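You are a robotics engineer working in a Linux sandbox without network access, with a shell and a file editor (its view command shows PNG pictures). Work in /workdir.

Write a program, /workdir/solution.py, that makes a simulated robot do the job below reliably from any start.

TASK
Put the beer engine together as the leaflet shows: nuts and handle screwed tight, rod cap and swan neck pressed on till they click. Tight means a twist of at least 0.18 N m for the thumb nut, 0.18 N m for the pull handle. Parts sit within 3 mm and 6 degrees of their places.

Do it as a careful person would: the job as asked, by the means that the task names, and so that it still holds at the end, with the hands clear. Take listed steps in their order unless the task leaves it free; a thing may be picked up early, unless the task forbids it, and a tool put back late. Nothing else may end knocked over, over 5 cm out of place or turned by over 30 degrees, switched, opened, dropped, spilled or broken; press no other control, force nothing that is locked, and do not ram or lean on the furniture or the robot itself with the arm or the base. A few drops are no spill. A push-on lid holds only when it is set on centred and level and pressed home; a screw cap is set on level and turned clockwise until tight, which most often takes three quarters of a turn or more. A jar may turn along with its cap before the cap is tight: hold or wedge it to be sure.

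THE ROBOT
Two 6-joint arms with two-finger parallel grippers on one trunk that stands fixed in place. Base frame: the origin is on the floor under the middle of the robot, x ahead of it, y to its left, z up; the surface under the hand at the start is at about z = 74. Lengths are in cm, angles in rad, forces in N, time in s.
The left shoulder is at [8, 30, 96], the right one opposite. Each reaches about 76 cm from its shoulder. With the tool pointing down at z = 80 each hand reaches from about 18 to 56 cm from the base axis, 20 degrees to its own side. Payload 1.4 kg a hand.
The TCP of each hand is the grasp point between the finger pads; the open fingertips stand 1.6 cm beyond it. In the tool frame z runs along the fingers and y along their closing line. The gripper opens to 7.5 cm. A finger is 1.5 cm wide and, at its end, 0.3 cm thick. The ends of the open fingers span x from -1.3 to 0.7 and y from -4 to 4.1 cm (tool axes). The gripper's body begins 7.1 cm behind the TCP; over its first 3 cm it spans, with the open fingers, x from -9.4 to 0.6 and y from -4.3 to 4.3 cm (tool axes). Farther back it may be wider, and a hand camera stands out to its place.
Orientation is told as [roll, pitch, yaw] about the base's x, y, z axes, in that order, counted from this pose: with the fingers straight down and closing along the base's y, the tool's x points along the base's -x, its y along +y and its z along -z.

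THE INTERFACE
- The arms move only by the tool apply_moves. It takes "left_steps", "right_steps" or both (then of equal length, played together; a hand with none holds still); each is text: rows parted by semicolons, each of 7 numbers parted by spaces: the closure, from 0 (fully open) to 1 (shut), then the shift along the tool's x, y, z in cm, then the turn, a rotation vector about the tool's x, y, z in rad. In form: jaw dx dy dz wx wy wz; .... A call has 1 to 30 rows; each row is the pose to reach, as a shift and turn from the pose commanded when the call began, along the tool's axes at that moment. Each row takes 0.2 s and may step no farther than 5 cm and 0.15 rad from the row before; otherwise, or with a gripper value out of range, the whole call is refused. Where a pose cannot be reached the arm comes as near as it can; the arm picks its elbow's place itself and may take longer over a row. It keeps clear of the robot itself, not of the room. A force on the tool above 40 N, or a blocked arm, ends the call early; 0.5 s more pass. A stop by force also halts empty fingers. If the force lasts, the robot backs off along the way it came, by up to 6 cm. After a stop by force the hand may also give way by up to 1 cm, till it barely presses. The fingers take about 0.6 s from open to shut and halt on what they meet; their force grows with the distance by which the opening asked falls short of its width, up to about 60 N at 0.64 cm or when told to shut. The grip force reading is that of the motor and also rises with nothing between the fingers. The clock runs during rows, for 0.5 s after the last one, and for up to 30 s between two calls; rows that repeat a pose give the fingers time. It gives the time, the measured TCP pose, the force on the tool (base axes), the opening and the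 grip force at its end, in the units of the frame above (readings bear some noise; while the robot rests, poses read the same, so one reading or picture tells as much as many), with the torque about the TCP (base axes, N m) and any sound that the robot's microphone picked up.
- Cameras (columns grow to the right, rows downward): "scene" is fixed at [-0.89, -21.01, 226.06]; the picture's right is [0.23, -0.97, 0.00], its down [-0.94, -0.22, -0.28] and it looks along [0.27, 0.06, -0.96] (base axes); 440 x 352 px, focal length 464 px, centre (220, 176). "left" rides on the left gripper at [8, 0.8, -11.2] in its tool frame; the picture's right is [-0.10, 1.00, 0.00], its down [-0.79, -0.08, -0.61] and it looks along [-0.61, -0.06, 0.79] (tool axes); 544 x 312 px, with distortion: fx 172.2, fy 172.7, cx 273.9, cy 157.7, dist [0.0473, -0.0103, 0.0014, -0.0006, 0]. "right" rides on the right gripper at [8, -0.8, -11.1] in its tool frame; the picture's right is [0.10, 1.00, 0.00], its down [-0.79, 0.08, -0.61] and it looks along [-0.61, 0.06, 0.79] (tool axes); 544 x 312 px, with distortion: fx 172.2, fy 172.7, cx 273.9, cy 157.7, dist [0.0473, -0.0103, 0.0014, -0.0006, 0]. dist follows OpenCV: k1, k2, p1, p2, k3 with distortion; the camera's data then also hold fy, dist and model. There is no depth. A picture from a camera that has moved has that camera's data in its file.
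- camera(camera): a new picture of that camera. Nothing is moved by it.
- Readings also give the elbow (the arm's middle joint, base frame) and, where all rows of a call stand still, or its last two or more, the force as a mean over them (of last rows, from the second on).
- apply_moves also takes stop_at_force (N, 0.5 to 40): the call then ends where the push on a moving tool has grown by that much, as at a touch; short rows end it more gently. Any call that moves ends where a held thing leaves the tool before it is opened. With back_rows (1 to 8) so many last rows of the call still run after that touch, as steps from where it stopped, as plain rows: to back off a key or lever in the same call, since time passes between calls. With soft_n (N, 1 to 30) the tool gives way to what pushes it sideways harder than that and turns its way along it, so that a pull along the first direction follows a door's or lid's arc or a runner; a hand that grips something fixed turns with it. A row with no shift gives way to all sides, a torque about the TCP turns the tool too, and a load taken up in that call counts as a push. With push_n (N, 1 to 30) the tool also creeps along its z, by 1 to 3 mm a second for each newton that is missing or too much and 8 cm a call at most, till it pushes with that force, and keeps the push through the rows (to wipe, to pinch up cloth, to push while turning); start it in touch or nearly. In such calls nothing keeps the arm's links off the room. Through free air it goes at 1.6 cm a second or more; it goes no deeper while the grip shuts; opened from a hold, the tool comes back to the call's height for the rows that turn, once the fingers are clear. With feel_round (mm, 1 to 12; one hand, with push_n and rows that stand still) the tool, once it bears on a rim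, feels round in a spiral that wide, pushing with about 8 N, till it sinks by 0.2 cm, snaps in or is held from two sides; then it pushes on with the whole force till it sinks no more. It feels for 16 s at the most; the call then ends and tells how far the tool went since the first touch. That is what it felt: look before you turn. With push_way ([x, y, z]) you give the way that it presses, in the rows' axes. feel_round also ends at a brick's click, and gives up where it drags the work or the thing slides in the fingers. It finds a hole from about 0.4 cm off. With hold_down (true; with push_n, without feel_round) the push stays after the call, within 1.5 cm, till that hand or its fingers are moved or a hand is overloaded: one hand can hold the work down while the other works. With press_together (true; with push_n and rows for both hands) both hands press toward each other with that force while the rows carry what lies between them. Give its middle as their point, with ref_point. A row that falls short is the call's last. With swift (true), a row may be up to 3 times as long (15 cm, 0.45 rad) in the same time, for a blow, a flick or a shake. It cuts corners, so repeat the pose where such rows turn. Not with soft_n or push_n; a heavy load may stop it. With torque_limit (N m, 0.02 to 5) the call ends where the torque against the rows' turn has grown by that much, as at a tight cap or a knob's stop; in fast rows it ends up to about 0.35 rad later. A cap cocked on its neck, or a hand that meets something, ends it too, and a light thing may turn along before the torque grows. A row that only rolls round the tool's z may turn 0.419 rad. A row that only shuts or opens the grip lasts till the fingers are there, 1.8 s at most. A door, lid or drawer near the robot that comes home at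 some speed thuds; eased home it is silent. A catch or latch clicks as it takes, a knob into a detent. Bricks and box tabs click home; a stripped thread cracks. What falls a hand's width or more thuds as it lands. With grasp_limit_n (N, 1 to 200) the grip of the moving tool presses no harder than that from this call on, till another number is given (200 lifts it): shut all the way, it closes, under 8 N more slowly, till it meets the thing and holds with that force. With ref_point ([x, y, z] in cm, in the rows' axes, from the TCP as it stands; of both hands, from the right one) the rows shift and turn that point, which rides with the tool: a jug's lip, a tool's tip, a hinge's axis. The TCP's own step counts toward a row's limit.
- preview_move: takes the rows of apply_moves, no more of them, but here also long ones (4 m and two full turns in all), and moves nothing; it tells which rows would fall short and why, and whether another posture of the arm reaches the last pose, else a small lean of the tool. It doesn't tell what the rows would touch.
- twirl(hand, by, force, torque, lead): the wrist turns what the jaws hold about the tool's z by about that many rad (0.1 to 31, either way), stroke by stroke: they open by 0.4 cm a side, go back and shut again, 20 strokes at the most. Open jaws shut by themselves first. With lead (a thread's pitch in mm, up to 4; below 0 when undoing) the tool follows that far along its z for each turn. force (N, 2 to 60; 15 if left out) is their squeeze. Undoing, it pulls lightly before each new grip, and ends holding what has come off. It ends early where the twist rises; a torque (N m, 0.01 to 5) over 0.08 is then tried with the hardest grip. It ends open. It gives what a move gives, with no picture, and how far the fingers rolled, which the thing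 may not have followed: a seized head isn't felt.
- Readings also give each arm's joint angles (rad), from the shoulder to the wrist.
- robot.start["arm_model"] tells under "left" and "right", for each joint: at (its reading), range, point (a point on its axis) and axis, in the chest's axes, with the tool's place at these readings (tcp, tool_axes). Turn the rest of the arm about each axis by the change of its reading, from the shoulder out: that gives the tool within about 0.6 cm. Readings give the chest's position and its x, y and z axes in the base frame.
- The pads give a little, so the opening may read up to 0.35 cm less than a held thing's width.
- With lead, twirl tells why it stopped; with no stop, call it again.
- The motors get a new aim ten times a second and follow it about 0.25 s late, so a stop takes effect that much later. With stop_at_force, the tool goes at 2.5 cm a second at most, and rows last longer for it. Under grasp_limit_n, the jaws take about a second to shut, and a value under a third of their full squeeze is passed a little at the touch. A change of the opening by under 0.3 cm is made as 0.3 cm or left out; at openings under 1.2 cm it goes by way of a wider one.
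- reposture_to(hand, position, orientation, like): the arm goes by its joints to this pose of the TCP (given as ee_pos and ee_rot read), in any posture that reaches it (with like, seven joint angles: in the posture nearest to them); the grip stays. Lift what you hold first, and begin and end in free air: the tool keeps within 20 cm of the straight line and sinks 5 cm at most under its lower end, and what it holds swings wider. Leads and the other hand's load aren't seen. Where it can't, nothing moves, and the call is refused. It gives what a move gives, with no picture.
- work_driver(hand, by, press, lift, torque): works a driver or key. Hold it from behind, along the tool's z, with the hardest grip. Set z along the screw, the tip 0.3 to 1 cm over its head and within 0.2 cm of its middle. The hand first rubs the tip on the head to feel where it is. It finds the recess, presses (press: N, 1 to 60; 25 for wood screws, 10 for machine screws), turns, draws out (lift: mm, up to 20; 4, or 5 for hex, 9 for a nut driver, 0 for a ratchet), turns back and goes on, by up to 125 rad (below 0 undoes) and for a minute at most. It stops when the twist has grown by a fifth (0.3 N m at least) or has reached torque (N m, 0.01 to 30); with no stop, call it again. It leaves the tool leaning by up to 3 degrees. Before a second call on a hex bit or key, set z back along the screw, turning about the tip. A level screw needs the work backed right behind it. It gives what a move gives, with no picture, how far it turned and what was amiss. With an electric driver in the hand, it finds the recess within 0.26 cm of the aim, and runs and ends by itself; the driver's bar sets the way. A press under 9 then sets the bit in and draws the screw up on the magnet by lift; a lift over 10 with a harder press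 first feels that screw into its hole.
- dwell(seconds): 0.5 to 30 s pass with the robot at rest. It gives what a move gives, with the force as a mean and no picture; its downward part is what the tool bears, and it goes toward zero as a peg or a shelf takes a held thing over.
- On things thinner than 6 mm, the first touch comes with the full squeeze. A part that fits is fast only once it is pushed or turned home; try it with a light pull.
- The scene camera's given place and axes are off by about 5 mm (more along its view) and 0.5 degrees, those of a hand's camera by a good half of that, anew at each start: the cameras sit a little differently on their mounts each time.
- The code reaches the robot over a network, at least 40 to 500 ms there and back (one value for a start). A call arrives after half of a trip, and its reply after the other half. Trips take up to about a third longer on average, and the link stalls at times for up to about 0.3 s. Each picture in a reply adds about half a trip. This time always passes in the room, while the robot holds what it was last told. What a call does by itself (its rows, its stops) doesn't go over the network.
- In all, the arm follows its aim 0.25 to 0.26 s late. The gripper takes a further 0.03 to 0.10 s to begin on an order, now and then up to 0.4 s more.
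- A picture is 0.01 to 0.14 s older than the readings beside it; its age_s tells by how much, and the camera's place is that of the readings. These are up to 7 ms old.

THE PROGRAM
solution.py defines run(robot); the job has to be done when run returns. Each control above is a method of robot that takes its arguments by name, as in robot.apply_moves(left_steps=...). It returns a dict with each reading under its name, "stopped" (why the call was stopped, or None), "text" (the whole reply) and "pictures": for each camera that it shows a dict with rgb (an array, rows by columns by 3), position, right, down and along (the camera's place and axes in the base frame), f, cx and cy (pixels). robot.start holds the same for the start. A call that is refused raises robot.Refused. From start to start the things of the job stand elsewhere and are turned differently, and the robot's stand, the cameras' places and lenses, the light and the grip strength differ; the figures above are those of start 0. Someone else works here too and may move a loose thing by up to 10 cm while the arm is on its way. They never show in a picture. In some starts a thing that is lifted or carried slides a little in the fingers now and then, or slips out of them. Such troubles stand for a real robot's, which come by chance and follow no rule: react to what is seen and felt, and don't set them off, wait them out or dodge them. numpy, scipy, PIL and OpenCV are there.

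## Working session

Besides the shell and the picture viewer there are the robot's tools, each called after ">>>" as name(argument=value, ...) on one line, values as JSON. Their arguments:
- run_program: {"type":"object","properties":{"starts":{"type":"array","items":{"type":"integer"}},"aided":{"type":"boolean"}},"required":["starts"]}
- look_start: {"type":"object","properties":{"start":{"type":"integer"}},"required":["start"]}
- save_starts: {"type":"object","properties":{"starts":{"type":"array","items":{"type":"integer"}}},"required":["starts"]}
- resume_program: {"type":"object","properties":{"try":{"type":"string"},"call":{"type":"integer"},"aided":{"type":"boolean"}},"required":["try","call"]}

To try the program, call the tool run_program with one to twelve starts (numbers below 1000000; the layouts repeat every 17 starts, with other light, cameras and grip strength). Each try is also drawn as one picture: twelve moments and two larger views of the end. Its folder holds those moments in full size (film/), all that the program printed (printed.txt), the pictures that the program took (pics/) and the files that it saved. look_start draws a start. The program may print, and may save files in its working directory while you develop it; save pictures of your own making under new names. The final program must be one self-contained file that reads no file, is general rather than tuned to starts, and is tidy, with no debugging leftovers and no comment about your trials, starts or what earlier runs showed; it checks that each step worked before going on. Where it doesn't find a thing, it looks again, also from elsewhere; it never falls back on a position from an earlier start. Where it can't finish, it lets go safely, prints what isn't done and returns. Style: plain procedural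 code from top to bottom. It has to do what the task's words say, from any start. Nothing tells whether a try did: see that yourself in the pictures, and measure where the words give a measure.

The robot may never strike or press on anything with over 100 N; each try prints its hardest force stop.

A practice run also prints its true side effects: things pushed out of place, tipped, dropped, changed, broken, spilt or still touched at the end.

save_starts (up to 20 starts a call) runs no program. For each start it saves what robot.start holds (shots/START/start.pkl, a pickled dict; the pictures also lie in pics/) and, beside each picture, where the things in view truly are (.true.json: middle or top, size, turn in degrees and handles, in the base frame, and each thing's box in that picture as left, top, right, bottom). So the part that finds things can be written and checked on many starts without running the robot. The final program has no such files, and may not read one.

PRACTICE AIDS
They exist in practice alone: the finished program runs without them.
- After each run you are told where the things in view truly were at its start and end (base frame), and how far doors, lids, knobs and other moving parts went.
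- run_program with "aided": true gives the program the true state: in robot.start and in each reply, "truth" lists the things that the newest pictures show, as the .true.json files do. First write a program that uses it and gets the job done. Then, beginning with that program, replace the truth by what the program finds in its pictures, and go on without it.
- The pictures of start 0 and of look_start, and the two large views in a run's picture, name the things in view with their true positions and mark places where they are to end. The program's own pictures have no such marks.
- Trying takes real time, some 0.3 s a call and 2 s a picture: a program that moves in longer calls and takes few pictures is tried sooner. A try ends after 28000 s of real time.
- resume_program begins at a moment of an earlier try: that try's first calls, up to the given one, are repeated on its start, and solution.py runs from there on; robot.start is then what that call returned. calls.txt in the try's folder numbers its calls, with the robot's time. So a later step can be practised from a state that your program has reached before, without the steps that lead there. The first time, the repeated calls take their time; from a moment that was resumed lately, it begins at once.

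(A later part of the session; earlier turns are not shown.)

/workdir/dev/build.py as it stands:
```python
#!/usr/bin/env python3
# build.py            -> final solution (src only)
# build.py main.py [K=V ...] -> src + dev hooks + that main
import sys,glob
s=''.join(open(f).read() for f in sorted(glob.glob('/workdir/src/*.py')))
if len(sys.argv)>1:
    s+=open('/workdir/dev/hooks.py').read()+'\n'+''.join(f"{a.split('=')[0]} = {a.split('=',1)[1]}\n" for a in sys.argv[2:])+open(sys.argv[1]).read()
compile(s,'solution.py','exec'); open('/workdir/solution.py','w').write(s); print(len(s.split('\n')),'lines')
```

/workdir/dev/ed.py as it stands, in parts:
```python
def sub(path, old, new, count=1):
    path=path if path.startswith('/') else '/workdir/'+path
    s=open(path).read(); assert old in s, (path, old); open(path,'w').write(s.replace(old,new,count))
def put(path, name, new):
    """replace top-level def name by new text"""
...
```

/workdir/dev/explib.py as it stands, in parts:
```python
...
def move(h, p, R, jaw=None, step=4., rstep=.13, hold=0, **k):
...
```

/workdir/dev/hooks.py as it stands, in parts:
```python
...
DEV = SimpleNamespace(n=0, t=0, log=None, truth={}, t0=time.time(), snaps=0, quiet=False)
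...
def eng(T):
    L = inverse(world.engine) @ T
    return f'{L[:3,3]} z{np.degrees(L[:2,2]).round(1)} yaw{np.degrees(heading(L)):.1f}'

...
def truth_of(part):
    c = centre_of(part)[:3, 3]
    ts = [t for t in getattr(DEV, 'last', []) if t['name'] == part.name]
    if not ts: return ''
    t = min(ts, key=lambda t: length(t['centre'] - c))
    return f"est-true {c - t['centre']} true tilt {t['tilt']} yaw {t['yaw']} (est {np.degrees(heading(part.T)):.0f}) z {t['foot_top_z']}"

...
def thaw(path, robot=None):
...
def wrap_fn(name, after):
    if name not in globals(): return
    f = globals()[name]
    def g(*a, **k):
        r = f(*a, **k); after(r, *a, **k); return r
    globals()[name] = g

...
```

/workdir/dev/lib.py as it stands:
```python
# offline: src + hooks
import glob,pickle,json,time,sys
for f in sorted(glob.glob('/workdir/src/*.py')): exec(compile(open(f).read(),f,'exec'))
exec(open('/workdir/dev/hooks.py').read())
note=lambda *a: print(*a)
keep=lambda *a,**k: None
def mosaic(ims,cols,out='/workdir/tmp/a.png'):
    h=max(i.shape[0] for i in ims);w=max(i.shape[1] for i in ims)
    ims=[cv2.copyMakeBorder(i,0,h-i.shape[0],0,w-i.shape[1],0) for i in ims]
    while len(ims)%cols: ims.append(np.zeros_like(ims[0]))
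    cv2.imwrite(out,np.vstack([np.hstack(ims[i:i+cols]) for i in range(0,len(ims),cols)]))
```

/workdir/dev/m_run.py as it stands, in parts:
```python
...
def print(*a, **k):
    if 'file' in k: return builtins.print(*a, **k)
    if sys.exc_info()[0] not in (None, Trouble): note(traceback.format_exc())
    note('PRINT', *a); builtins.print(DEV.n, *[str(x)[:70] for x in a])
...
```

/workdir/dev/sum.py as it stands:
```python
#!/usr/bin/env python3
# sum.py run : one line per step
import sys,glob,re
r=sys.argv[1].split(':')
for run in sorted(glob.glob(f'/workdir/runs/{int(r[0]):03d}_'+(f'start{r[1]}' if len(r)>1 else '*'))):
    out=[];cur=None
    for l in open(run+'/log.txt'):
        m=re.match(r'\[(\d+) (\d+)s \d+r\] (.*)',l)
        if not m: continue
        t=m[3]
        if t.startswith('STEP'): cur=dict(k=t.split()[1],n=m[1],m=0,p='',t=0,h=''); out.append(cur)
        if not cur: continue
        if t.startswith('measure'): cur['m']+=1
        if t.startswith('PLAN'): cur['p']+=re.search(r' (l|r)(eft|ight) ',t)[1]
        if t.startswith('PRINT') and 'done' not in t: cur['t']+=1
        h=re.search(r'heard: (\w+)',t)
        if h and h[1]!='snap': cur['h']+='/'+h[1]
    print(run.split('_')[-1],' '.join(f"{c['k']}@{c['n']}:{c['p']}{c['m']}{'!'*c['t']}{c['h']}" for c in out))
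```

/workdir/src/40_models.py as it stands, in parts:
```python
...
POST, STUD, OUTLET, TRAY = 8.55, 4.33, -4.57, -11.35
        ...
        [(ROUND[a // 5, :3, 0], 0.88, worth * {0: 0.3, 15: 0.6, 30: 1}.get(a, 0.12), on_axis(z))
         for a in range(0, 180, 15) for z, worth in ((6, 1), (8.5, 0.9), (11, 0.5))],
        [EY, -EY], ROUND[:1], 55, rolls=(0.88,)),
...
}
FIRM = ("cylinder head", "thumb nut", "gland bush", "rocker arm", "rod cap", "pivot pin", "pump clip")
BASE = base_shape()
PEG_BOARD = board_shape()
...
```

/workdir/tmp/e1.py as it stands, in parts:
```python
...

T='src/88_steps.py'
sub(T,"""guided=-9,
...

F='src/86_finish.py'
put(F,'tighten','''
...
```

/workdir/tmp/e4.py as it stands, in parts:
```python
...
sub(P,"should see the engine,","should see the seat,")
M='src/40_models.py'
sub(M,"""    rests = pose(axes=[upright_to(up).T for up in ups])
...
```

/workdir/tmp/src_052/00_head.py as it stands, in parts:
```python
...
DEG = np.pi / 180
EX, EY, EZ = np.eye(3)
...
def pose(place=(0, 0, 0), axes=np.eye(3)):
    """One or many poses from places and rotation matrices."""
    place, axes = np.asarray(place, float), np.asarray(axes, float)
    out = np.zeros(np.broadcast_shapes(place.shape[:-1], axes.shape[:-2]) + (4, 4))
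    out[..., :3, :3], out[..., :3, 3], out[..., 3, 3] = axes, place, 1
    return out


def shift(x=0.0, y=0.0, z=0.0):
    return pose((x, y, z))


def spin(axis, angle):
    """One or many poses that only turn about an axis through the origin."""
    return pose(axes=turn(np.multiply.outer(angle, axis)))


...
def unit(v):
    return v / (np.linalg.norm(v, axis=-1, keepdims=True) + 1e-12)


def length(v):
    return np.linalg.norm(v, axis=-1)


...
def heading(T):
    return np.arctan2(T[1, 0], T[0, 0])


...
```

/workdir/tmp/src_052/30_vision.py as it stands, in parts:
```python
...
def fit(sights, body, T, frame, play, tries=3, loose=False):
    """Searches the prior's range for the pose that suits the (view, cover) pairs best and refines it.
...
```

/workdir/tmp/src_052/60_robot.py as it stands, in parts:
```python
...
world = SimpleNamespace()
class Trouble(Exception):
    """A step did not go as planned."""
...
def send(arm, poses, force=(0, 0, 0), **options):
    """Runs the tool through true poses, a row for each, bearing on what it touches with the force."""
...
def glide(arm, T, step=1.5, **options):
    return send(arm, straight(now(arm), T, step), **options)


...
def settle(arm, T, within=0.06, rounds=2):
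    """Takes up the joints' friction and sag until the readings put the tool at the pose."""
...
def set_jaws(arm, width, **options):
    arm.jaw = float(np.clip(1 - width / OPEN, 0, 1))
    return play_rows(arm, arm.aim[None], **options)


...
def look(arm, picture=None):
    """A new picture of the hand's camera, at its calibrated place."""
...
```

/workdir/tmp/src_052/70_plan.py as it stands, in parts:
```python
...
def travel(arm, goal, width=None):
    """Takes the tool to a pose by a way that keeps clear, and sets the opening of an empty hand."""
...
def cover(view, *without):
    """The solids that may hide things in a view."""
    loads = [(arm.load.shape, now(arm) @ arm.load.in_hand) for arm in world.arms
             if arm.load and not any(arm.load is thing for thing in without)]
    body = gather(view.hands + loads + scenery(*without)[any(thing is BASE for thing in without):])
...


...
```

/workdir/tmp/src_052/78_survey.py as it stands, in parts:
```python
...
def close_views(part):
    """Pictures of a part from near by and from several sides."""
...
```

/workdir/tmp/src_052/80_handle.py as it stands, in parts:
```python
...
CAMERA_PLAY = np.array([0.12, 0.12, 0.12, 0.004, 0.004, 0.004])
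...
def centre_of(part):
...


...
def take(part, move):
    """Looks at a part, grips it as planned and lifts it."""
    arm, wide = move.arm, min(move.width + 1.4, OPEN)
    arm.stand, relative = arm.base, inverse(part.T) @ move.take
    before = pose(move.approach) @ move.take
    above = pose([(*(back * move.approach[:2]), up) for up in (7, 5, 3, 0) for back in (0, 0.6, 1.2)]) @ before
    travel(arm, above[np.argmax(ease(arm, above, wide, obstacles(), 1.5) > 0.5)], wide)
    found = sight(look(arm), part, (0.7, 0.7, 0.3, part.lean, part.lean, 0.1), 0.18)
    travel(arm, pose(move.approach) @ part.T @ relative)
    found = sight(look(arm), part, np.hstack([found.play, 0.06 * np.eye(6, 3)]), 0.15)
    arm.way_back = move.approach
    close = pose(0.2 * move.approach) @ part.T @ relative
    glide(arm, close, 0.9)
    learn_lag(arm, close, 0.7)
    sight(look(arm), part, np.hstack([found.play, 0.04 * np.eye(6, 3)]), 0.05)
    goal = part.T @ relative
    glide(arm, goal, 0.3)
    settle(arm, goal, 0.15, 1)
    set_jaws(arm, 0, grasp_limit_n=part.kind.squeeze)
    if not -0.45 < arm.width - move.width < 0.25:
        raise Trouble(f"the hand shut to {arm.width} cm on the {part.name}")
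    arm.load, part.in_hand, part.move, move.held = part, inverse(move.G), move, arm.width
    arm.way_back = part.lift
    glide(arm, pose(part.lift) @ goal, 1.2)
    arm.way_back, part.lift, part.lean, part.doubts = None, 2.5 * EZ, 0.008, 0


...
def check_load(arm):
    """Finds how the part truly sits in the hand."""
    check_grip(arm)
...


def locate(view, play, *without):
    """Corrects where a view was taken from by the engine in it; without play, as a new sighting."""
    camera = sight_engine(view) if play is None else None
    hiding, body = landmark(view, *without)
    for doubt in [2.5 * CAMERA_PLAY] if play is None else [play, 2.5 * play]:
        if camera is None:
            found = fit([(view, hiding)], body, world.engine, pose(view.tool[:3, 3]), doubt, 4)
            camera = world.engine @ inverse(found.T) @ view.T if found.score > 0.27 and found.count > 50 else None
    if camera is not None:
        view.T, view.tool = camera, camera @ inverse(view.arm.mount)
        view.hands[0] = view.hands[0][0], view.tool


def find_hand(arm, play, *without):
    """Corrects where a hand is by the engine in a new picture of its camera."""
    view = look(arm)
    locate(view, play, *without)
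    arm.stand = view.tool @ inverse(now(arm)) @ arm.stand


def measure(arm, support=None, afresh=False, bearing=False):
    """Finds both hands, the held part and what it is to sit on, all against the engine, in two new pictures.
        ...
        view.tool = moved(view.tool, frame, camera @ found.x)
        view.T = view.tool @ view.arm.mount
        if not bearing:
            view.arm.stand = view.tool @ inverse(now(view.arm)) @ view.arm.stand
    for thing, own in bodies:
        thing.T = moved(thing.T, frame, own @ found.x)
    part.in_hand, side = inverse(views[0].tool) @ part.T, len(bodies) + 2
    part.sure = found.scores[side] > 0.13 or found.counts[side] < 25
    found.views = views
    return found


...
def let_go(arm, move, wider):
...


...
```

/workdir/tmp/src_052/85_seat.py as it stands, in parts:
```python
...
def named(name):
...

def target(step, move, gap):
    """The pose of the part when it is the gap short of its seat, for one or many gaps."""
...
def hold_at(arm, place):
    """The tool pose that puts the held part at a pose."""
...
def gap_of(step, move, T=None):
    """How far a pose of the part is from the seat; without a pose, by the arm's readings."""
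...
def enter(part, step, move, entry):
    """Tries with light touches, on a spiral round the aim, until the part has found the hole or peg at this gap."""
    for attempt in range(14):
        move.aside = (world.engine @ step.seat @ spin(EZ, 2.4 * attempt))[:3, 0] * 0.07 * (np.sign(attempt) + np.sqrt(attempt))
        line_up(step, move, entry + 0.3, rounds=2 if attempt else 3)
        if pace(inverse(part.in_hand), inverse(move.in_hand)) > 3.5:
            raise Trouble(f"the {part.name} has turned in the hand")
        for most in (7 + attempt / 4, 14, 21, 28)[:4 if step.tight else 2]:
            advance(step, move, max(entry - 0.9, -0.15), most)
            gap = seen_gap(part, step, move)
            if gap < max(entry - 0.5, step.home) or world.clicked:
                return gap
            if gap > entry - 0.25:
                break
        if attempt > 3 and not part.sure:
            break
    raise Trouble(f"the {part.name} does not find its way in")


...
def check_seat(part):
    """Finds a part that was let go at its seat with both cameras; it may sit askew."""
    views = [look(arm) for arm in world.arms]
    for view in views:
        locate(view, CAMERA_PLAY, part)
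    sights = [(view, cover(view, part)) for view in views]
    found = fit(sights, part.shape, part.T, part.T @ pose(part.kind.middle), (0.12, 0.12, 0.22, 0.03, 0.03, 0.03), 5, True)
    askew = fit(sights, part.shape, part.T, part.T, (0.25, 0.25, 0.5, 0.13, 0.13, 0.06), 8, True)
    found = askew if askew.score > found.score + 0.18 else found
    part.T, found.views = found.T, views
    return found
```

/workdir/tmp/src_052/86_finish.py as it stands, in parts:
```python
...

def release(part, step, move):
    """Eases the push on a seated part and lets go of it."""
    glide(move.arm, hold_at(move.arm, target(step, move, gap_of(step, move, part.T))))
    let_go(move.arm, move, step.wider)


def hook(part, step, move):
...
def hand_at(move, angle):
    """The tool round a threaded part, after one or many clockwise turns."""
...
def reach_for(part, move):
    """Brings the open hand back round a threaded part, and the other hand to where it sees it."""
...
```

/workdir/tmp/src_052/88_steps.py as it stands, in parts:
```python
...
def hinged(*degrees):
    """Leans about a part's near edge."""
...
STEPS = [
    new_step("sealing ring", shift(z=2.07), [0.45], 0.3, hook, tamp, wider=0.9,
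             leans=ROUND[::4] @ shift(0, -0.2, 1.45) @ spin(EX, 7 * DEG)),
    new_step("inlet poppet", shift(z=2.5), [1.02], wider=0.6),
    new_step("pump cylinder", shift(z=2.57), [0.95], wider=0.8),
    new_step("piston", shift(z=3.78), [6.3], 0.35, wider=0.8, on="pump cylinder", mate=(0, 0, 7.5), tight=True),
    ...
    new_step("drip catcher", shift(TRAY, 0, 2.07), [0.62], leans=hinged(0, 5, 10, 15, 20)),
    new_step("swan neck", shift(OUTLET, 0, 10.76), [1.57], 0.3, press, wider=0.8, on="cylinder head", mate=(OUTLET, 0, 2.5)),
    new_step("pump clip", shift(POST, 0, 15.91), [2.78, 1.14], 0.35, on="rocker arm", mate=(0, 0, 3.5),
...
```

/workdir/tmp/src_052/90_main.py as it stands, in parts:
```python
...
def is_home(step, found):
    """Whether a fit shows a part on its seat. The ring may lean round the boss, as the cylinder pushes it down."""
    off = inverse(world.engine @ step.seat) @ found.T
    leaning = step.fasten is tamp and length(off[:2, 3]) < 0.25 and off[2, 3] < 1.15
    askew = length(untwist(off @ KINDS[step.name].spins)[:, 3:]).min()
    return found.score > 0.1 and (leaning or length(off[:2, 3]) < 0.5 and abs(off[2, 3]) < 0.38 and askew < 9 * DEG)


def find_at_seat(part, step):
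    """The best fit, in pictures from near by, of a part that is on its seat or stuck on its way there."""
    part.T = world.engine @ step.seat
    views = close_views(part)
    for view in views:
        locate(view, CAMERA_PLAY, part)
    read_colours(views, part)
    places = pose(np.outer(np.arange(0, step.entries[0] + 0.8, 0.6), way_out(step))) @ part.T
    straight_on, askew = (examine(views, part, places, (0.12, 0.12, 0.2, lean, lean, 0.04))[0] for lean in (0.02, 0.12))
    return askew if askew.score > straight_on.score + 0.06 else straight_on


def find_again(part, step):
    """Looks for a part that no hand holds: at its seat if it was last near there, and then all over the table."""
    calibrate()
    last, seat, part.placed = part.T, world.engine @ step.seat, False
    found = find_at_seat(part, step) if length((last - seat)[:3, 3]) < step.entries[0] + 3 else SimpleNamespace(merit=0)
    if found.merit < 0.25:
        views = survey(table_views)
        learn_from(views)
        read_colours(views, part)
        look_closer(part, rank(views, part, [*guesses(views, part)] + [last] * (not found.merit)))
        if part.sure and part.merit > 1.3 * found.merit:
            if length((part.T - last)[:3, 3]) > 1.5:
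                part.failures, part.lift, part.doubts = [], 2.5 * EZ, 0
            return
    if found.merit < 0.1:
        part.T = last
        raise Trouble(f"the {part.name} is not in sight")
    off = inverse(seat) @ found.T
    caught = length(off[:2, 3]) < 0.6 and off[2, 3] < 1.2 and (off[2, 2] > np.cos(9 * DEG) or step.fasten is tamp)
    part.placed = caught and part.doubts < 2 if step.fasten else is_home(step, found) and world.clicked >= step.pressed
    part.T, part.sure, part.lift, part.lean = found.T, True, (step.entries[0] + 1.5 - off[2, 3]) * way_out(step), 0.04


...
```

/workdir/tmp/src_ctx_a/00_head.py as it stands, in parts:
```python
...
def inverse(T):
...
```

```bash
cd /workdir && cat > tmp/ny.py <<'E'
import glob,re,sys
for r in sys.argv[1:]:
  for run in sorted(glob.glob(f'runs/{r}_*')):
    out=[]
    for l in open(run+'/log.txt'):
        if 'swan neck' in l:
            if 'PLAN' in l: out.append('|'+re.search(r'tilt.*',l)[0].replace('  ',' '))
            elif 'SEATED' in l: out.append('S')
            elif re.search('measure|CHECK',l):
                m=re.search(r'true tilt (\S+) yaw (\S+)',l); e=re.search(r'\] yaw(\S+)',l)
                if m: out.append(f"{float(m[2])+90:.0f}({float(e[1]):.0f})")
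    if out: print(run[5:],' '.join(out[:3]+(['..']+out[-6:] if len(out)>9 else out[3:])))
E
python3 tmp/ny.py 052 051 050 049 048 047 046; cat tmp/neck.py
```

```text
052_start18 |tilt 55 az 30 G [ 0.5 -0.87 9.08] 0(-1) 0(-0) 0(-0) 1(0) 1(0) S 1(0) 1(-0)
052_start22 |tilt 80 az 30 G [ 0.36 -0.63 8.42] 0(0) -1(-0) .. 0(0) 0(-0) 1(1) S 1(0) 1(-0)
052_start23 |tilt 55 az 30 G [ 0.5 -0.87 9.08] -2(-2) 0(-1) 0(-0) 1(-0) 1(0) S 1(0) 1(-0)
052_start25 |tilt 60 az 30 G [ 0.52 -0.91 6.49] -3(-1) -2(-1) .. 0(-0) 0(0) 0(-1) S 0(-1) 0(-0)
052_start30 |tilt 55 az 30 G [ 0.5 -0.87 9.08] -1(-0) 0(0) 0(0) 0(0) S 1(1) 1(0)
052_start34 |tilt 55 az 30 G [ 0.5 -0.87 9.08] -2(-1) -1(0) -1(0) -2(0) -1(0) S -1(0) -1(-0)
052_start36 |tilt 55 az 30 G [ 0.5 -0.87 9.08] 0(-1) 0(-0) 1(-0) 1(-0) 2(0) S 2(1) 2(0)
052_start37 |tilt 60 az 30 G [ 0.52 -0.91 6.49] 2(1) 0(0) .. 1(0) 0(-0) 0(0) S 1(1) 1(-0)
052_start41 |tilt 65 az 30 G [ 0.36 -0.62 6.11] 0(2) -2(-0) .. -1(0) -1(-0) -2(-1) S -1(-1) -1(-1)
052_start44 |tilt 60 az 30 G [ 0.52 -0.91 6.49] -1(0) -2(-0) .. -1(0) -1(0) -1(-0) S -1(-0) -1(-1)
052_start45 |tilt 60 az 30 G [ 0.52 -0.91 6.49] 1(-1) 2(-0) 2(-0) 2(-4) 5(0) S 5(1) 5(2)
052_start48 |tilt 60 az 30 G [ 0.52 -0.91 6.49] 1(-1) 2(-0) .. 1(-0) 1(0) 2(1) S 2(2) 2(0)
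051_start26 |tilt 80 az 30 G [ 0.36 -0.63 8.42] 1(2) -1(-0) .. 0(0) 0(-0) 1(0) S 1(0) 1(-1)
047_start17 |tilt 50 az 75 G [ 0.91 -0.24 6.66] 7(2) 5(0) 5(0) 5(2) S 4(2) 4(1)
047_start19 |tilt 55 az 60 G [ 0.6 -0.34 6.24]
047_start20 |tilt 60 az 30 G [ 0.35 -0.61 6.18] 2(3) -1(-0) .. 0(0) 0(-0) 0(-1) S 1(-0) 1(-1)
047_start24 |tilt 60 az 30 G [ 0.35 -0.61 6.18] 1(-0) 1(-0) .. 2(0) 2(0) 2(1) S 3(2) 3(0)
047_start26 |tilt 80 az 30 G [ 0.36 -0.63 8.42] 0(-1) 0(-0) .. 1(-0) 1(-0) 2(1) S 2(1) 2(0)
047_start27 |tilt 60 az 30 G [ 0.35 -0.61 6.18] 0(-0) 0(-0) 0(0) 0(-0) 1(1) S 1(0) 1(-0)
047_start28 |tilt 60 az 75 G [ 1.01 -0.27 8.99] 0(-2) 3(-0) .. 3(-0) 4(-1) 6(1) S 6(0) 6(2)
047_start29 |tilt 60 az 30 G [ 0.35 -0.61 6.18] 20(5) 15(1) .. 10(-2) 11(0) 11(0) 10(-0) 11(6) S
047_start31 |tilt 65 az 30 G [ 0.54 -0.94 6.4 ] -1(-1) -1(-1) 0(-0) 1(0) 1(1) S 1(0) 1(1)
047_start32 |tilt 55 az 60 G [ 0.87 -0.5  6.58] 7(-1) 8(-0) 8(-0) 9(-1) 11(2) S 10(5) 10(7)
047_start33 |tilt 55 az 60 G [ 0.87 -0.5  6.58] 0(0) -1(-0) .. 0(-0) 0(-0) 1(0) S 2(-0) 2(0)
exec(open("dev/lib.py").read())
import glob
for run in sorted(glob.glob('runs/047_*')+glob.glob('runs/052_*')):
    L=open(run+'/log.txt').read().split('\n'); out=[]
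    for l in L:
        if 'SEATED swan' in l or 'CHECK swan' in l:
            n=int(l[1:].split()[0]); kind='measure' if 'SEATED' in l else 'check'
            f=glob.glob(f'{run}/ck/{n:04d}_v_{kind}_swan*')
            if not f: continue
            d=thaw(f[0]); part,views=d['part'],d['views']; seat=world.engine@STEPS[12].seat
            t=[t for t in DEV.last if t['name']=='swan neck']
            if not t: continue
            T=shift(z=(part.T-seat)[2,3])@seat
            sights=[(v,cover(v,part)) for v in views]
            fs=[fit(sights,part.shape,T@spin(EZ,a*DEG),T,(0.04,0.04,0.1,0.008,0.008,0.08),6,True) for a in (-6,0,6)]
            b=max(fs,key=lambda f:f.score)
            out.append(f"{kind[0]}{n} tt{t[0]['tilt']} true {t[0]['yaw']+90:.0f} old {np.degrees(heading(inverse(seat)@part.T)):.1f} new {np.degrees(heading(inverse(seat)@b.T)):.1f} ({np.degrees(heading(inverse(seat)@fs[1].T)):.1f}) {b.scores.round(2)}")
    print(run[5:],' | '.join(out),flush=True)
```

```bash
cd /workdir && python3 dev/lg.py 52:44 999 1012 all; python3 dev/lg.py 52:36 755 830
```

```text
== 052_start44
999  . r 16 at [41.33 -21.82 10.06] F [0 0 1] w 7.45 
1000 rank 3 pump clip [26.3 -37.9 78.2] tilt 0 yaw -119 merit .45 sure True err [-.1 -.2 -.] tt 0 yaw -119.0 [.45 .45 .45 .44 .28 .21 .17]
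1000  own [.04 -.02 -.09] .47 .128
1000  own [-.02 -.14 -.14] .43 .113
1000  own [-.07 -.01 .11] .46 .125
1000 AGAIN pump clip [26.3 -37.9 78.2] tilt 0 yaw -119 merit .45 sure True err [-.1 -.2 -.] tt 0 yaw -119.0 placed False
1000 PLAN pump clip right score .52 final False width .34 tilt 0 az -0 G [.1 -3.02 8.05]
1001  . r 7 at [38.76 -33.39 18.71] F [-1 0 -1] w 2.56 
1002 sight .50 [168] stand [-.04 .01 .05] e-t [-.05 -.16 -.05] tt 0 z [74.0, 82.4]
1003  . r 3 at [38.72 -33.39 11.78] F [1 0 1] w 1.75 
1004 sight .45 [164] stand [-.04 .01 .12] e-t [-.05 -.16 -.05] tt 0 z [74.0, 82.4]
1005  . r 4 at [39. -34. 9.56] F [-2 6 28] w 1.71 
1006 sight .12 [133] stand [-.05 .01 .13] e-t [.15 .04 -.15] tt 4 z [73.8, 82.8]
1007  . r 7 at [39.82 -34.83 9.96] F [0 2 13] w 1.75 stopped in row 5 (right hand): the force on the tool passed its limit at 48 N (the readings are from a
1007 PRINT pump clip: the right arm stopped in row 5 (right hand): the force on the tool passed its limit at 48 N (the readings are from after the stop); t
1008  . r 1 at [39.93 -34.9 10.01] F [2 0 0] w 2.56
1009  . r 4 at [39.53 -34.56 12.98] F [1 0 -1] w 2.56
1010  . r 18 at [41.18 -31.4 31.99] F [0 1 -1] w 2.56
1011  . l 5 at [-30.07 -22.87 27.28] F [0 0 0] w 7.51
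== 052_start36
764 load .58 [19] e-t [-.38 .66 .15] tt 0 z [76.4, 78.2]
765  . l 13 at [.4 -3.25 19.59] F [-2 0 0] w .0  the held thing left the tool heard: thud  the held thing left the tool
765 PRINT rod cap: the left arm  the held thing left the tool
797 engine seen right None
797 engine seen right None
803 AGAIN rod cap [17.5 59.3 74.9] tilt 90 yaw -54 merit .29 sure True err [-.7 1.3 .] tt 87 yaw -150.0 placed False
803 PLAN rod cap left score .67 final True width 1.84 tilt 90 az -70 G [-1.15 . 1.]
813 load .45 [32] e-t [-.68 1.26 -.02] tt 87 z [75.9, 78.5]
816 load .51 [32] e-t [-.15 .51 .32] tt 177 z [90.8, 92.8]
818 INHAND rod cap [.18 -.02 -.08] [.1 .4 -.]
818 m [.1 .02 17.26] z[.8 .2] yaw20.0 sc [.36 .53 .29 .48 .22 .43] e-t [-.15 .39 .32] tt 177 z [90.8, 92.8] 
821 m [.1 -.09 16.22] z[.4 .2] yaw20.0 sc [.34 .53 .34 .49 .2 .39] e-t [-.16 .39 .28] tt 178 z [89.8, 91.7] 
826 m [.15 .04 16.21] z[.1 -1.] yaw19.1 sc [.34 .48 .38 .48 .2 .41] e-t [-.15 .45 .37] tt 179 z [89.8, 91.7] 
829 m [.14 .09 16.2] z[-.1 -.3] yaw19.6 sc [.34 .5 .35 .49 .19 .41] e-t [-.09 .46 .35] tt 179 z [89.8, 91.7] 
```

```bash
cd /workdir && python3 dev/lg.py 52:30 958 1045 | cut -c1-140; python3 dev/lg.py 52:37 1046 1075 all | cut -c1-140
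```

```text
== 052_start30
958 m [8.64 -.01 16.14] z[-.3 -4.2] yaw-2.1 sc [.49 .47 .39 .51 .44 .42] e-t [.01 -.16 -.03] tt 4 z [89.8, 98.7] 
958 SEATED pump clip .09 [8.64 -.01 16.14] z[-.3 -4.2] yaw-2.1
963 CHECK pump clip [8.48 -.04 15.89] z[.4 .1] yaw-.0 sc [.47 .26] e-t [.39 -.18 -.22] tt 6 z [89.9, 98.7]
963 STEP 14 pull handle (369, 237)
963 PLAN pull handle right score .65 final True width 3.64 tilt 65 az 60 G [-1.08 . 13.8]
973 PRINT pull handle: the pull handle slipped out of the hand
1005 engine seen right None
1005 engine seen right None
1012 AGAIN pull handle [26. -25.9 75.8] tilt 89 yaw 176 merit .26 sure True err [-.1 -.3 .3] tt 85 yaw -95.0 placed False
1012 PLAN pull handle right score .65 final True width 3.64 tilt 65 az 60 G [-1.08 . 13.8]
1022 load .32 [158] e-t [-.12 -.34 1.09] tt 69 z [71.4, 82.4]
1025 load .48 [177] e-t [.33 -.49 .42] tt 11 z [93.9, 113.3]
1027 engine seen right None
1027 INHAND pull handle [-.38 .01 .82] [.1 -15. -.6]
1027 m [6.72 1.3 20.57] z[8.5 -5.9] yaw145.2 sc [.07 .59 . .4 .39 .36] e-t [.31 -.47 .24] tt 11 z [93.9, 113.3] 
1030 m [8.25 .07 19.2] z[1.7 -1.4] yaw145.2 sc [.18 .55 . .4 .42 .34] e-t [.21 -.29 .01] tt 2 z [93.1, 112.2] 
1030 PRINT pull handle: the right arm cannot reach
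1030 PRINT pull handle: the right arm cannot reach
1031 load .56 [178] e-t [.16 -.37 .09] tt 2 z [93.1, 112.2]
1032 PRINT pull handle: no clear way for the right arm
1033 load .56 [178] e-t [.06 -.39 .08] tt 2 z [93.3, 112.4]
== 052_start37
1046  . r 24 {'grasp_limit_n': 200} at [8.06 -.98 30.91] F [-5 -4 -2] w 4.27 
1047  . r 24 {'grasp_limit_n': 200} at [8.11 -1.01 30.89] F [-4 -3 -2] w 4.25 
1048  . r 24 {'grasp_limit_n': 200} at [8.11 -1.07 30.97] F [-3 -3 -2] w 4.25 
1049  . r 24 {'grasp_limit_n': 200} at [8.04 -1.01 31.01] F [-1 -1 0] w 4.24 
1050  . r 24 {'grasp_limit_n': 200} at [8.08 -1.02 30.96] F [-4 -3 -1] w 4.24 
1051  . r 24 {'grasp_limit_n': 200} at [8.08 -1. 30.92] F [-4 -3 -1] w 4.25 
1052  . r 24 {'grasp_limit_n': 200} at [8.11 -1.07 30.94] F [-1 -1 0] w 4.26 
1054 CHECK pull handle [8.04 -.3 17.25] z[.7 2.4] yaw145.0 sc [.22 .57] e-t [-.13 -.89 -.03] tt 0 z [91.2, 110.2]
1055  . r 3 at [8.39 -1.02 30.76] F [3 3 2] w 4.26 
1056  . r 24 {'grasp_limit_n': 200} at [8.98 -.82 31.] F [3 1 2] w 3.38 stopped in row 21 (right hand): the held thing left the tool; the co
1056 PRINT pull handle: the right arm stopped in row 21 (right hand): the held thing left the tool; the commanded pose is now the measured o
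1057  . r 1 at [8.97 -.86 30.9] F [3 2 1] w 4.18 
1058  . r 4 at [11.57 -2.94 31.8] F [7 3 1] w 4.18 
1059  . l 17 at [-32.1 -36.25 32.14] F [2 -1 1] w 7.48 
1060  . r 14 at [45.82 -35.36 32.09] F [2 0 2] w 4.18 
1061  . r 12 at [7.45 -18.88 35.39] F [-3 -2 -2] w 7.48 
1063  . r 8 at [18.44 -15.39 35.3] F [-4 0 -3] w 7.48 
1065  . r 21 at [12.82 -17.36 35.34] F [-4 -5 -3] w 7.48 
1066 ATSEAT pull handle [8.35 .2 17.16] z[.6 .7] yaw-.6 score .64 merit .52 e-t [-.23 -1.18 -.16] tt 0 z [91.2, 110.2]
1066 AGAIN pull handle [62.1 -2.1 100.6] tilt 1 yaw -91 merit .00 sure True err [.1 -1.1 -.1] tt 0 yaw -23.0 placed True
1067  . r 16 at [11.98 -2.63 31.85] F [-4 0 0] w 4.48 
1068  . l 20 at [-12.72 -7.91 24.26] F [-3 -1 0] w 7.48 
1069 engine seen right None
1070  . r 4 at [10.34 -1.34 31.5] F [-5 -1 -2] w 4.48 
1072  . r 3 at [9.22 -.51 30.96] F [-6 -3 -2] w 4.48 
1074 CHECK pull handle [8.46 .03 17.04] z[1.1 .1] yaw-.6 sc [.38 .43] e-t [-.18 -1.27 -.23] tt 0 z [91.2, 110.2]
1075  . r 2 at [9.4 -.29 30.95] F [9 3 2] w 4.48 
```

```bash
cd /workdir && grep -h "CHECK pump clip" runs/052_*/log.txt runs/047_*/log.txt | sed 's/.*CHECK pump clip//; s/  */ /g; s/x \[.*\] est/est/' | cut -c1-150; cat dev/remeasure.py; python3 dev/sum.py 52 | sed 's/ 0@.* 12@/ 12@/'
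```

```text
 [ 8.44 0.18 16.08] z[ 0.5 -2.9] yaw0.6 scores [0.49 0.35] est-true [0.15 0.5 0.03] true tilt 3 yaw -89.0 (est -89) z [89.9, 98.6]
 [ 8.7 0.12 15.99] z[ 0. -2.7] yaw0.8 scores [0.51 0.15] est-true [ 0.46 0.05 -0.16] true tilt 5 yaw -91.0 (est -89) z [89.9, 98.7]
 [ 8.49 0.03 16.03] z[ 0.4 -1.5] yaw1.2 scores [0.58 0.35] est-true [ 0.21 0.05 -0.1 ] true tilt 5 yaw -90.0 (est -89) z [89.9, 98.7]
 [ 8.57 0.14 16.12] z[ 0.7 -3.9] yaw-2.0 scores [0.51 0.4 ] est-true [ 0.62 -0.57 -0.05] true tilt 5 yaw -91.0 (est -92) z [89.9, 98.6]
 [ 8.48 -0.04 15.89] z[0.4 0.1] yaw-0.0 scores [0.47 0.26] est-true [ 0.39 -0.18 -0.22] true tilt 6 yaw -91.0 (est -90) z [89.9, 98.7]
 [ 8.6 -0.09 16.06] z[ 0. -1.7] yaw0.5 scores [0.35 0.25] est-true [ 0.04 -0.38 -0.07] true tilt 6 yaw -91.0 (est -89) z [89.8, 98.7]
 [ 8.72 0.13 16.04] z[-1.4 -2.6] yaw-0.6 scores [0.39 0.44] est-true [-0.16 0.51 -0.01] true tilt 4 yaw -91.0 (est -91) z [89.9, 98.6]
 [ 8.46 0.19 16.1 ] z[ 0.9 -4.5] yaw-1.2 scores [0.48 0.42] est-true [-0.13 -1.22 -0.09] true tilt 6 yaw -91.0 (est -92) z [89.8, 98.7]
 [ 8.55 0.08 16.13] z[ 0.1 -4.1] yaw-0.5 scores [0.48 0.4 ] est-true [ 0.31 -0.55 -0.04] true tilt 5 yaw -91.0 (est -90) z [89.9, 98.6]
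 [ 8.51 0.17 16. ] z[ 0.2 -3. ] yaw0.5 scores [0.52 0.45] est-true [ 0.75 -0.49 -0.16] true tilt 6 yaw -90.0 (est -90) z [89.9, 98.7]
 [ 8.62 0.09 15.99] z[ 0.2 -1.5] yaw1.7 scores [0.28 0.5 ] est-true [ 0.15 -0.08 -0.14] true tilt 6 yaw -89.0 (est -88) z [89.8, 98.8]
 [ 8.56 0.1 15.95] z[-0.6 -1.2] yaw-0.5 scores [0.25 0.53] est-true [ 0.2 -0.03 -0.17] true tilt 5 yaw -89.0 (est -90) z [89.9, 98.7]
 [ 8.59 -0.02 16.12] z[-0.2 -1.2] yaw-0.3 scores [0.28 0.28] est-true [ 0.36 -0.31 -0. ] true tilt 5 yaw -91.0 (est -90) z [89.9, 98.7]
 [ 8.5 0.04 16.02] z[ 0.2 -0.8] yaw0.7 scores [0.43 0.24] est-true [ 0.55 0.58 -0.1 ] true tilt 6 yaw -91.0 (est -89) z [89.9, 98.7]
 [ 8.52 0.11 16.15] z[-1.2 -5.7] yaw0.2 scores [0.55 0.39] est-true [ 0.37 0.45 -0.06] true tilt 5 yaw -91.0 (est -89) z [89.9, 98.7]
 [ 8.5 0.13 16.21] z[ 0.2 -6. ] yaw-0.1 scores [0.52 0.07] est-true [ 0.18 -0.01 -0. ] true tilt 4 yaw -91.0 (est -90) z [89.9, 98.6]
 [ 8.56 0.25 16.15] z[ 1. -4.9] yaw-0.0 scores [0.56 0.36] est-true [-0.04 0.5 -0.05] true tilt 4 yaw -90.0 (est -90) z [89.9, 98.6]
 [ 8.49 0.01 15.95] z[ 0.2 -1. ] yaw0.1 scores [0.38 0.28] est-true [ 0.19 -0.16 -0.17] true tilt 5 yaw -91.0 (est -90) z [89.9, 98.7]
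 [ 8.68 0.1 16.21] z[-1.3 -5.6] yaw-0.5 scores [0.49 0.49] est-true [-0.06 -0.01 -0.01] true tilt 6 yaw -90.0 (est -90) z [89.9, 98.7]
 [ 8.57 0.06 15.9 ] z[-0.1 -0.8] yaw0.1 scores [0.19 0.42] est-true [ 0.44 -0.36 -0.21] true tilt 6 yaw -90.0 (est -90) z [89.9, 98.7]
# remeasure.py runglob part [n] : replays the first n measurements of a part with the present src
exec(open("/workdir/dev/lib.py").read())
note=snap=lambda *a,**k: None
name=sys.argv[2]; N=int(sys.argv[3]) if len(sys.argv)>3 else 5
if len(sys.argv)>4: exec(sys.argv[4])
for run in sorted(glob.glob('runs/'+sys.argv[1])):
    L=open(run+'/log.txt').read().split('\n')
    g=[l for l in L if 'CHECK rod cap' in l or 'CHECK gland' in l or 'CHECK cylinder head' in l or 'CHECK inlet' in l]
    gauge=np.mean([np.array(re.search(r'est-true \[(.*?)\]',l)[1].split(),float) for l in g if 'est-true' in l],0)
    fs=sorted(glob.glob(f'{run}/ck/*_v_measure_{name}*'))[:N]; out=[]; keepst=None
    for i,f in enumerate(fs):
        d=thaw(f); part,views,sup=d['part'],d['views'],d['support']; arm=views[0].arm; E=world.engine[:3,:3].T
        t=[t for t in DEV.last if t['name']==part.name]
        if not t: continue
        t=min(t,key=lambda t: length(t['centre']-centre_of(part)[:3,3]))
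        err=lambda: E@(centre_of(part)[:3,3]-t['centre']-gauge)
        tilt=lambda: np.degrees(np.arccos(min(part.T[2,2],1)))
        old=err(); oldt=tilt()
        if keepst is None:
            part.in_hand=inverse(part.move.G)
            for a in world.arms: a.stand=a.base
        else:
            part.in_hand,part.score,st=keepst
            for a,s in zip(world.arms,st): a.stand=s
        pics={v.arm.side:v.picture for v in views}
        call=lambda n,camera: {'pictures':pics}
        if keepst is None: check_load(arm); check_load(arm)
        r=measure(arm,sup,afresh=keepst is None,bearing=arm.bearing>0)
        keepst=part.in_hand,part.score,[a.stand for a in world.arms]
        if i in (0,len(fs)-1): out.append(f"{DEV.n} old{old[:2]} t{oldt:.0f} new{err()[:2]} t{tilt():.0f} tt{t['tilt']} sc{r.scores.round(2)}")
    print(run[-2:],re.sub(r' +',' ',' | '.join(out)).replace('0.','.'),flush=True)
start18 12@824:l6 13@870:rr10 14@940:r5
start22 12@882:ll30! 13@1046:rr16 14@1145:r13
start23 12@815:l6 13@855:r9 14@906:r6
start25 12@1061:ll24! 13@1205:r9 14@1257:r13
start30 12@874:l5 13@914:r8 14@963:rrl11!!!!
start34 12@938:r6 13@980:r7 14@1025:r6
start36 12@1314:l6 13@1357:rl7 14@1417:l8
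start37 12@860:l9 13@915:rr9 14@984:r7!
start41 12@857:l9 13@912:r8 14@962:r13
start44 12@899:l10 13@956:rrrr8!! 14@1111:r6
start45 12@835:r6 13@880:rrrr9! 14@1016:r5
start48 12@1072:l18 13@1178:rl9 14@1247:r14!!
```

```bash
cd /workdir && cat > tmp/hm.py <<'E'
exec(open("/workdir/dev/lib.py").read())
note=snap=lambda *a,**k: None
keep=lambda *a,**k: None
FIRM0=FIRM
for run in sorted(glob.glob('runs/052_*')):
    L=open(run+'/log.txt').read().split('\n')
    g=[l for l in L if 'CHECK rod cap' in l or 'CHECK gland' in l or 'CHECK pivot' in l or 'CHECK rocker' in l]
    gauge=np.mean([np.array(re.search(r'est-true \[(.*?)\]',l)[1].split(),float) for l in g if 'est-true' in l],0)
    fs=sorted(glob.glob(f'{run}/ck/*_v_measure_pull*'))[:3]; out=[]
    for var in range(3):
      FIRM=FIRM0[:-1] if var==1 else FIRM0; keepst=None
      for i,f in enumerate(fs):
        d=thaw(f); part,views,sup=d['part'],d['views'],d['support']; arm=views[0].arm; E=world.engine[:3,:3].T
        if var==2: c=named('pump clip'); c.T=c.T@hinged(5)[0]@shift(y=.1)
        t=[t for t in DEV.last if t['name']==part.name]
        if not t: continue
        err=lambda: E@(centre_of(part)[:3,3]-t[0]['centre']-gauge)
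        if keepst is None:
            part.in_hand=inverse(part.move.G)
            for a in world.arms: a.stand=a.base
        else:
            part.in_hand,part.score,st=keepst
            for a,s in zip(world.arms,st): a.stand=s
        pics={v.arm.side:v.picture for v in views}
        call=lambda n,camera: {'pictures':pics}
        if keepst is None: check_load(arm); check_load(arm)
        r=measure(arm,sup,afresh=keepst is None,bearing=arm.bearing>0)
        keepst=part.in_hand,part.score,[a.stand for a in world.arms]
      out.append(f"{err()} sc{r.scores[0]:.2f}/{r.counts[0]}")
    w=E@unit(part.T[:3,3]-views[1].T[:3,3]); o=E@unit(part.T[:3,3]-views[0].T[:3,3])
    print(run[-2:],re.sub(r' +',' ',' | '.join(out)+f' w{w.round(1)} o{o.round(1)}').replace('0.','.'),re.search(r'tilt \d+ az \S+',[l for l in L if 'PLAN pull' in l][0])[0],flush=True)
E
OMP_NUM_THREADS=1 python3 tmp/hm.py
```

```text
18 [ .22 .01 -.11] sc.23/26 | [ .16 .04 -.09] sc.00/0 | [ .2 -.01 -.04] sc.09/24 w[ .8 .3 -.5] o[-.7 .2 -.6] tilt 65 az 70
22 [.2 .23 .06] sc.25/26 | [.17 .21 .05] sc.00/0 | [.17 .2 .06] sc.17/23 w[ .9 .3 -.3] o[-.6 .5 -.6] tilt 65 az 50
23 [ .08 -.01 .1 ] sc.15/43 | [ .13 -.03 .16] sc.08/1 | [ .28 -.07 -. ] sc.47/51 w[ .9 .3 -.3] o[-.7 .3 -.6] tilt 60 az 60
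25 [.73 .13 .08] sc.22/23 | [.76 .11 .11] sc.00/0 | [.79 .09 .16] sc.05/18 w[ .9 .3 -.1] o[-.7 .4 -.6] tilt 70 az 55
30 [-.12 .04 . ] sc.00/0 | [-.14 .05 .01] sc.00/0 | [-.12 .05 .02] sc.00/0 w[-1. .1 -.1] o[ .1 .8 -.6] tilt 65 az 60
34 [.19 .14 .08] sc.36/182 | [ .09 .08 -.02] sc.32/134 | [.13 .01 . ] sc.36/202 w[ .9 .3 -.3] o[-.4 .5 -.8] tilt 45 az 35
36 [-.3 -.11 .02] sc.14/18 | [-.3 -.11 .04] sc.00/0 | [-.3 -.09 . ] sc.13/4 w[-1. -.1 -.2] o[ . .7 -.7] tilt 50 az -0
37 [.46 .5 .14] sc.17/20 | [.56 .45 .2 ] sc.00/0 | [.45 .5 .15] sc.04/17 w[ .9 .3 -.1] o[-.7 .5 -.5] tilt 70 az 55
41 [.16 .11 .12] sc.25/46 | [.15 .11 .11] sc.00/0 | [.2 .09 .11] sc.32/38 w[ .9 .3 -.3] o[-.6 .5 -.7] tilt 55 az 45
44 [.17 .08 .11] sc.06/34 | [.17 .07 .11] sc.00/0 | [.14 .07 .12] sc.29/30 w[ .9 .3 -.3] o[-.7 .4 -.6] tilt 60 az 55
45 [ .18 -.03 .13] sc.28/114 | [ .12 -.08 .06] sc.36/61 | [ .1 -.08 .12] sc.34/114 w[ .9 .3 -.3] o[-.4 .5 -.7] tilt 45 az 35
48 [ .55 .25 -.05] sc.25/30 | [ .56 .25 -.05] sc.00/0 | [ .58 .22 -.07] sc.03/30 w[ .9 .3 -.3] o[-.7 .4 -.6] tilt 70 az 55
```

```bash
cd /workdir && cat dev/ed.py; sed -n 150,220p dev/hooks.py; grep -n "locate(" src/*.py
```

```text
def sub(path, old, new, count=1):
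    path=path if path.startswith('/') else '/workdir/'+path
    s=open(path).read(); assert old in s, (path, old); open(path,'w').write(s.replace(old,new,count))
def put(path, name, new):
    """replace top-level def name by new text"""
    import re
    path=path if path.startswith('/') else '/workdir/'+path
    s=open(path).read(); m=re.search(r'^def '+name+r'\(.*?(?=^\S|\Z)',s[:],re.S|re.M) 
    a=m.start(); m2=re.search(r'^[^\s)]',s[a+4:].split('\n',1)[1],re.M); head=a+4+len(s[a+4:].split('\n',1)[0])+1
    b=head+m2.start() if m2 else len(s)
    open(path,'w').write(s[:a]+(new.strip('\n')+('\n\n\n' if m2 else '\n') if new.strip() else '')+s[b:])
    view = views[0]
    if len(views) > 1: return
    note('load', part.name, f'score {r.score:.2f}', r.counts, 'x', r.x, truth_of(part))
    snap('load ' + part.name, [view], centre_of(part)[:3, 3], max(2.5, .7 * part.kind.span.max()), [part])
    keep('v load ' + part.name, views=[view], part=part)
wrap_fn('find_in_hand', _load)

def _measure(r, arm, support=None, *a, **k):
    part = arm.load
    if k.get('afresh') and hasattr(DEV, 'G'): note('INHAND', part.name, six(pose((part.in_hand @ pose(part.kind.middle))[:3, 3] - (inverse(DEV.G) @ pose(part.kind.middle))[:3, 3], (part.in_hand @ DEV.G)[:3, :3])))
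    note('measure', part.name, eng(part.T), 'scores', r.scores, r.counts, 'x', np.abs(r.x[:24]).reshape(4, 6).max(1).round(1), truth_of(part), ('| sup ' + eng(support.T)) if support else '')
    snap('measure ' + part.name, r.views, part.T[:3, 3], max(4, .55 * part.kind.span[:2].max()), [part, BASE, support])
    keep('v measure ' + part.name, views=r.views, part=part, support=support)
wrap_fn('measure', _measure)

def _plan(m, part, *a, **k):
    T = inverse(world.engine) @ m.place @ m.G; DEV.G = m.G
    note('PLAN', part.name, m.arm.side, f'score {m.score:.2f} final {m.final} width {m.width} tilt {np.degrees(np.arccos(np.clip(-T[2,2],-1,1))):.0f} az {np.degrees(np.arctan2(-T[0,2],T[1,2])):.0f} G', m.G[:3, 3])
wrap_fn('plan_move', _plan)

def _seat(r, part):
    note('CHECK', part.name, eng(part.T), 'scores', r.scores, truth_of(part))
    snap('check ' + part.name, r.views, centre_of(part)[:3, 3], max(4, .6 * part.kind.span.max()), [part, BASE])
    keep('v check ' + part.name, views=r.views, part=part)
wrap_fn('check_seat', _seat)

_play = play_rows
def play_rows(arm, aims, jaws=None, **o):
    before = arm.aim; r = _play(arm, aims, jaws, **o)
    with open('moves.txt', 'a') as f:
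        print(DEV.n, int(arm.side == 'right'), int(arm.load is not None), len(aims), *np.r_[joints(arm.side, np.concatenate([before[None], aims])[-2]), joints(arm.side, arm.aim), joints(arm.side, arm.read), arm.force, arm.torque].round(5), file=f)
    return r
src/78_survey.py:76:        locate(view, CAMERA_PLAY)
src/80_handle.py:92:def locate(view, play, *without):
src/80_handle.py:108:    locate(view, play, *without)
src/80_handle.py:119:    locate(views[0], None if afresh else CAMERA_PLAY * (1, 1, 2.5 if bearing else 1, 1, 1, 1) * (1 + arm.bearing / 20))
src/80_handle.py:121:        locate(views[1], None)
src/85_seat.py:139:        locate(view, CAMERA_PLAY, part)
src/90_main.py:32:        locate(view, CAMERA_PLAY, part)
```

```bash
cd /workdir && cat > tmp/e.py <<'E'
exec(open('dev/ed.py').read())
sub('src/40_models.py','"pivot pin", "pump clip")\nBASE','"pivot pin")\nBASE')
sub('src/40_models.py','((6, 1), (8.5, 0.9), (11, 0.5))','((6, 0.6), (8.5, 1), (11, 0.5))')
sub('src/80_handle.py','''    travel(arm, pose(move.approach) @ part.T @ relative)
''','''    before = pose(move.approach) @ part.T @ relative
    travel(arm, before)
    settle(arm, before, 0.2, 1)
''')
sub('src/80_handle.py','''in it; without play, as a new sighting."""''','''in it, without play as a new sighting; tells whether it could."""''')
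sub('src/80_handle.py','''        view.hands[0] = view.hands[0][0], view.tool

''','''        view.hands[0] = view.hands[0][0], view.tool
    return camera is not None


def seat_sights(views, part):
    """The views that can be located by the engine, or else all of them, each with the solids that may hide a part in it."""
    return [(view, cover(view, part)) for view in [view for view in views if locate(view, CAMERA_PLAY, part)] or views]

''')
sub('src/85_seat.py','''    views = [look(arm) for arm in world.arms]
    for view in views:
        locate(view, CAMERA_PLAY, part)
    sights = [(view, cover(view, part)) for view in views]
''','''    sights = seat_sights([look(arm) for arm in world.arms], part)
''')
sub('src/85_seat.py','''    part.T, found.views = found.T, views
''','''    part.T = found.T
''')
sub('src/85_seat.py','''    for attempt in range(14):
        move.aside = (world.engine @ step.seat @ spin(EZ, 2.4 * attempt))[:3, 0] * 0.07 * (np.sign(attempt) + np.sqrt(attempt))
''','''    pitch = 0.07 + 0.035 * any(failed is move for failed in part.failures)
    for attempt in range(14):
        move.aside = (world.engine @ step.seat @ spin(EZ, 2.4 * attempt))[:3, 0] * pitch * (np.sign(attempt) + np.sqrt(attempt))
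''')
put('src/86_finish.py','release','''
def release(part, step, move):
    """Eases the push on a seated part, all but a little on a tight one, and lets go of it."""
    glide(move.arm, hold_at(move.arm, target(step, move, gap_of(step, move, part.T) - 0.3 * step.tight)))
    let_go(move.arm, move, step.wider)
''')
s=open('src/86_finish.py').read()
s+='''

def spout_angle(part):
    """How far the swan neck is turned on its seat, by pictures from several sides."""
    part.T = seat = world.engine @ part.seat
    part.T = fit(seat_sights(close_views(part), part), part.shape, seat, seat, (0.06, 0.06, 0.1, 0.008, 0.008, 0.08), 8, True).T
    return heading(inverse(seat) @ part.T)


def aim_spout(part):
    """Turns the swan neck on its seat until the spout stands over the middle of the drip catcher."""
    move = part.move
    for _ in range(4):
        angle = spout_angle(part)
        if abs(angle) < 2.7 * DEG:
            return
        reach_for(part, move)
        set_jaws(move.arm, 0, grasp_limit_n=part.kind.squeeze)
        send(move.arm, hand_at(move, np.linspace(0, angle + np.sign(angle) * DEG, 8)), torque_limit=0.6)
        let_go(move.arm, move, 0.8)
    part.doubts += 2
    raise Trouble(f"the {part.name} points past the drip catcher")
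'''
open('src/86_finish.py','w').write(s)
sub('src/88_steps.py','''[1.57], 0.3, press, wider=0.8, on="cylinder head", mate=(OUTLET, 0, 2.5)),''','''[1.57], 0.3, press, aim_spout, wider=0.8,
             on="cylinder head", mate=(OUTLET, 0, 2.5)),''')
sub('src/90_main.py','''    return found.score > 0.1 and (leaning or length(off[:2, 3]) < 0.5 and abs(off[2, 3]) < 0.38 and askew < 9 * DEG)
''','''    deep = -0.38 < off[2, 3] < (step.home + 0.03 if step.tight else 0.38)
    return found.score > 0.1 and (leaning or deep and length(off[:2, 3]) < 0.5 and askew < 9 * DEG)
''')
sub('src/90_main.py','''    views = close_views(part)
    for view in views:
        locate(view, CAMERA_PLAY, part)
''','''    views = [view for view, _ in seat_sights(close_views(part), part)]
''')
sub('src/90_main.py','''caught and part.doubts < 2 if step.fasten else is_home(step, found) and world.clicked >= step.pressed''','''(caught and part.doubts < 2 if step.fasten else is_home(step, found)) and world.clicked >= step.pressed''')
sub('src/80_handle.py','''    found.views = views
    return found
''','''    found.views = views
    return found
''')
sub('dev/hooks.py','''def _seat(r, part):
''','''def _sights(r, views, part):
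    DEV.views = views; DEV.kept = len(r)
wrap_fn('seat_sights', _sights)
def _spout(r, part):
    note('SPOUT', round(np.degrees(r), 1), eng(part.T), DEV.kept, len(DEV.views), truth_of(part))
    keep('v spout', views=DEV.views, part=part)
wrap_fn('spout_angle', _spout)

def _seat(r, part):
    r.views = DEV.views
''')
E
python3 tmp/e.py && cat > dev/m_yaw.py <<'E'
_insert0 = insert
def insert(part, step, move):
    gap = _insert0(part, step, move)
    if part.name == 'swan neck' and int(os.getcwd().split('start')[-1]) % 2 and not hasattr(DEV, 'forced'):
        DEV.forced = 1; a = 6 * DEG * (1 if int(os.getcwd().split('start')[-1]) % 4 == 1 else -1)
        note('FORCED', a / DEG); DEV.place = move.place; move.place = move.place @ spin(EZ, a)
        glide(move.arm, hold_at(move.arm, target(step, move, gap)))
    return gap
_aim = aim_spout
def aim2(part):
    if hasattr(DEV, 'place'): part.move.place = DEV.place; del DEV.place
    _aim(part)
STEPS[12].fasten = aim2
E
cat dev/m_yaw.py dev/m_run.py > tmp/m_both.py; grep -c "click\|snap" runs/052_start18/log.txt; for s in 18 23 45 37; do grep -n "SEATED swan" -B6 -A4 runs/052_start$s/log.txt | grep -o "SEATED.\{30\}\|heard: [a-z]*" | tr '\n' ' '; echo; done
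```

```text
2
SEATED swan neck -0.11 [-4.73  0.33  heard: snap 
SEATED swan neck 0.13 [-4.82  0.23 1 heard: snap 
SEATED swan neck 0.05 [-4.8   0.29 1 heard: snap 
SEATED swan neck 0.03 [-4.81  0.62 1 heard: snap 
```

```bash
cd /workdir && python3 dev/build.py tmp/m_both.py RESUME=None LAST=14 && rm -rf tmp/src_053 && cp -r src tmp/src_053 && du -sh runs && df -h . | tail -1
```

```text
2723 lines
14G	runs
/dev/vda        252G   16G   66G  19% /
```

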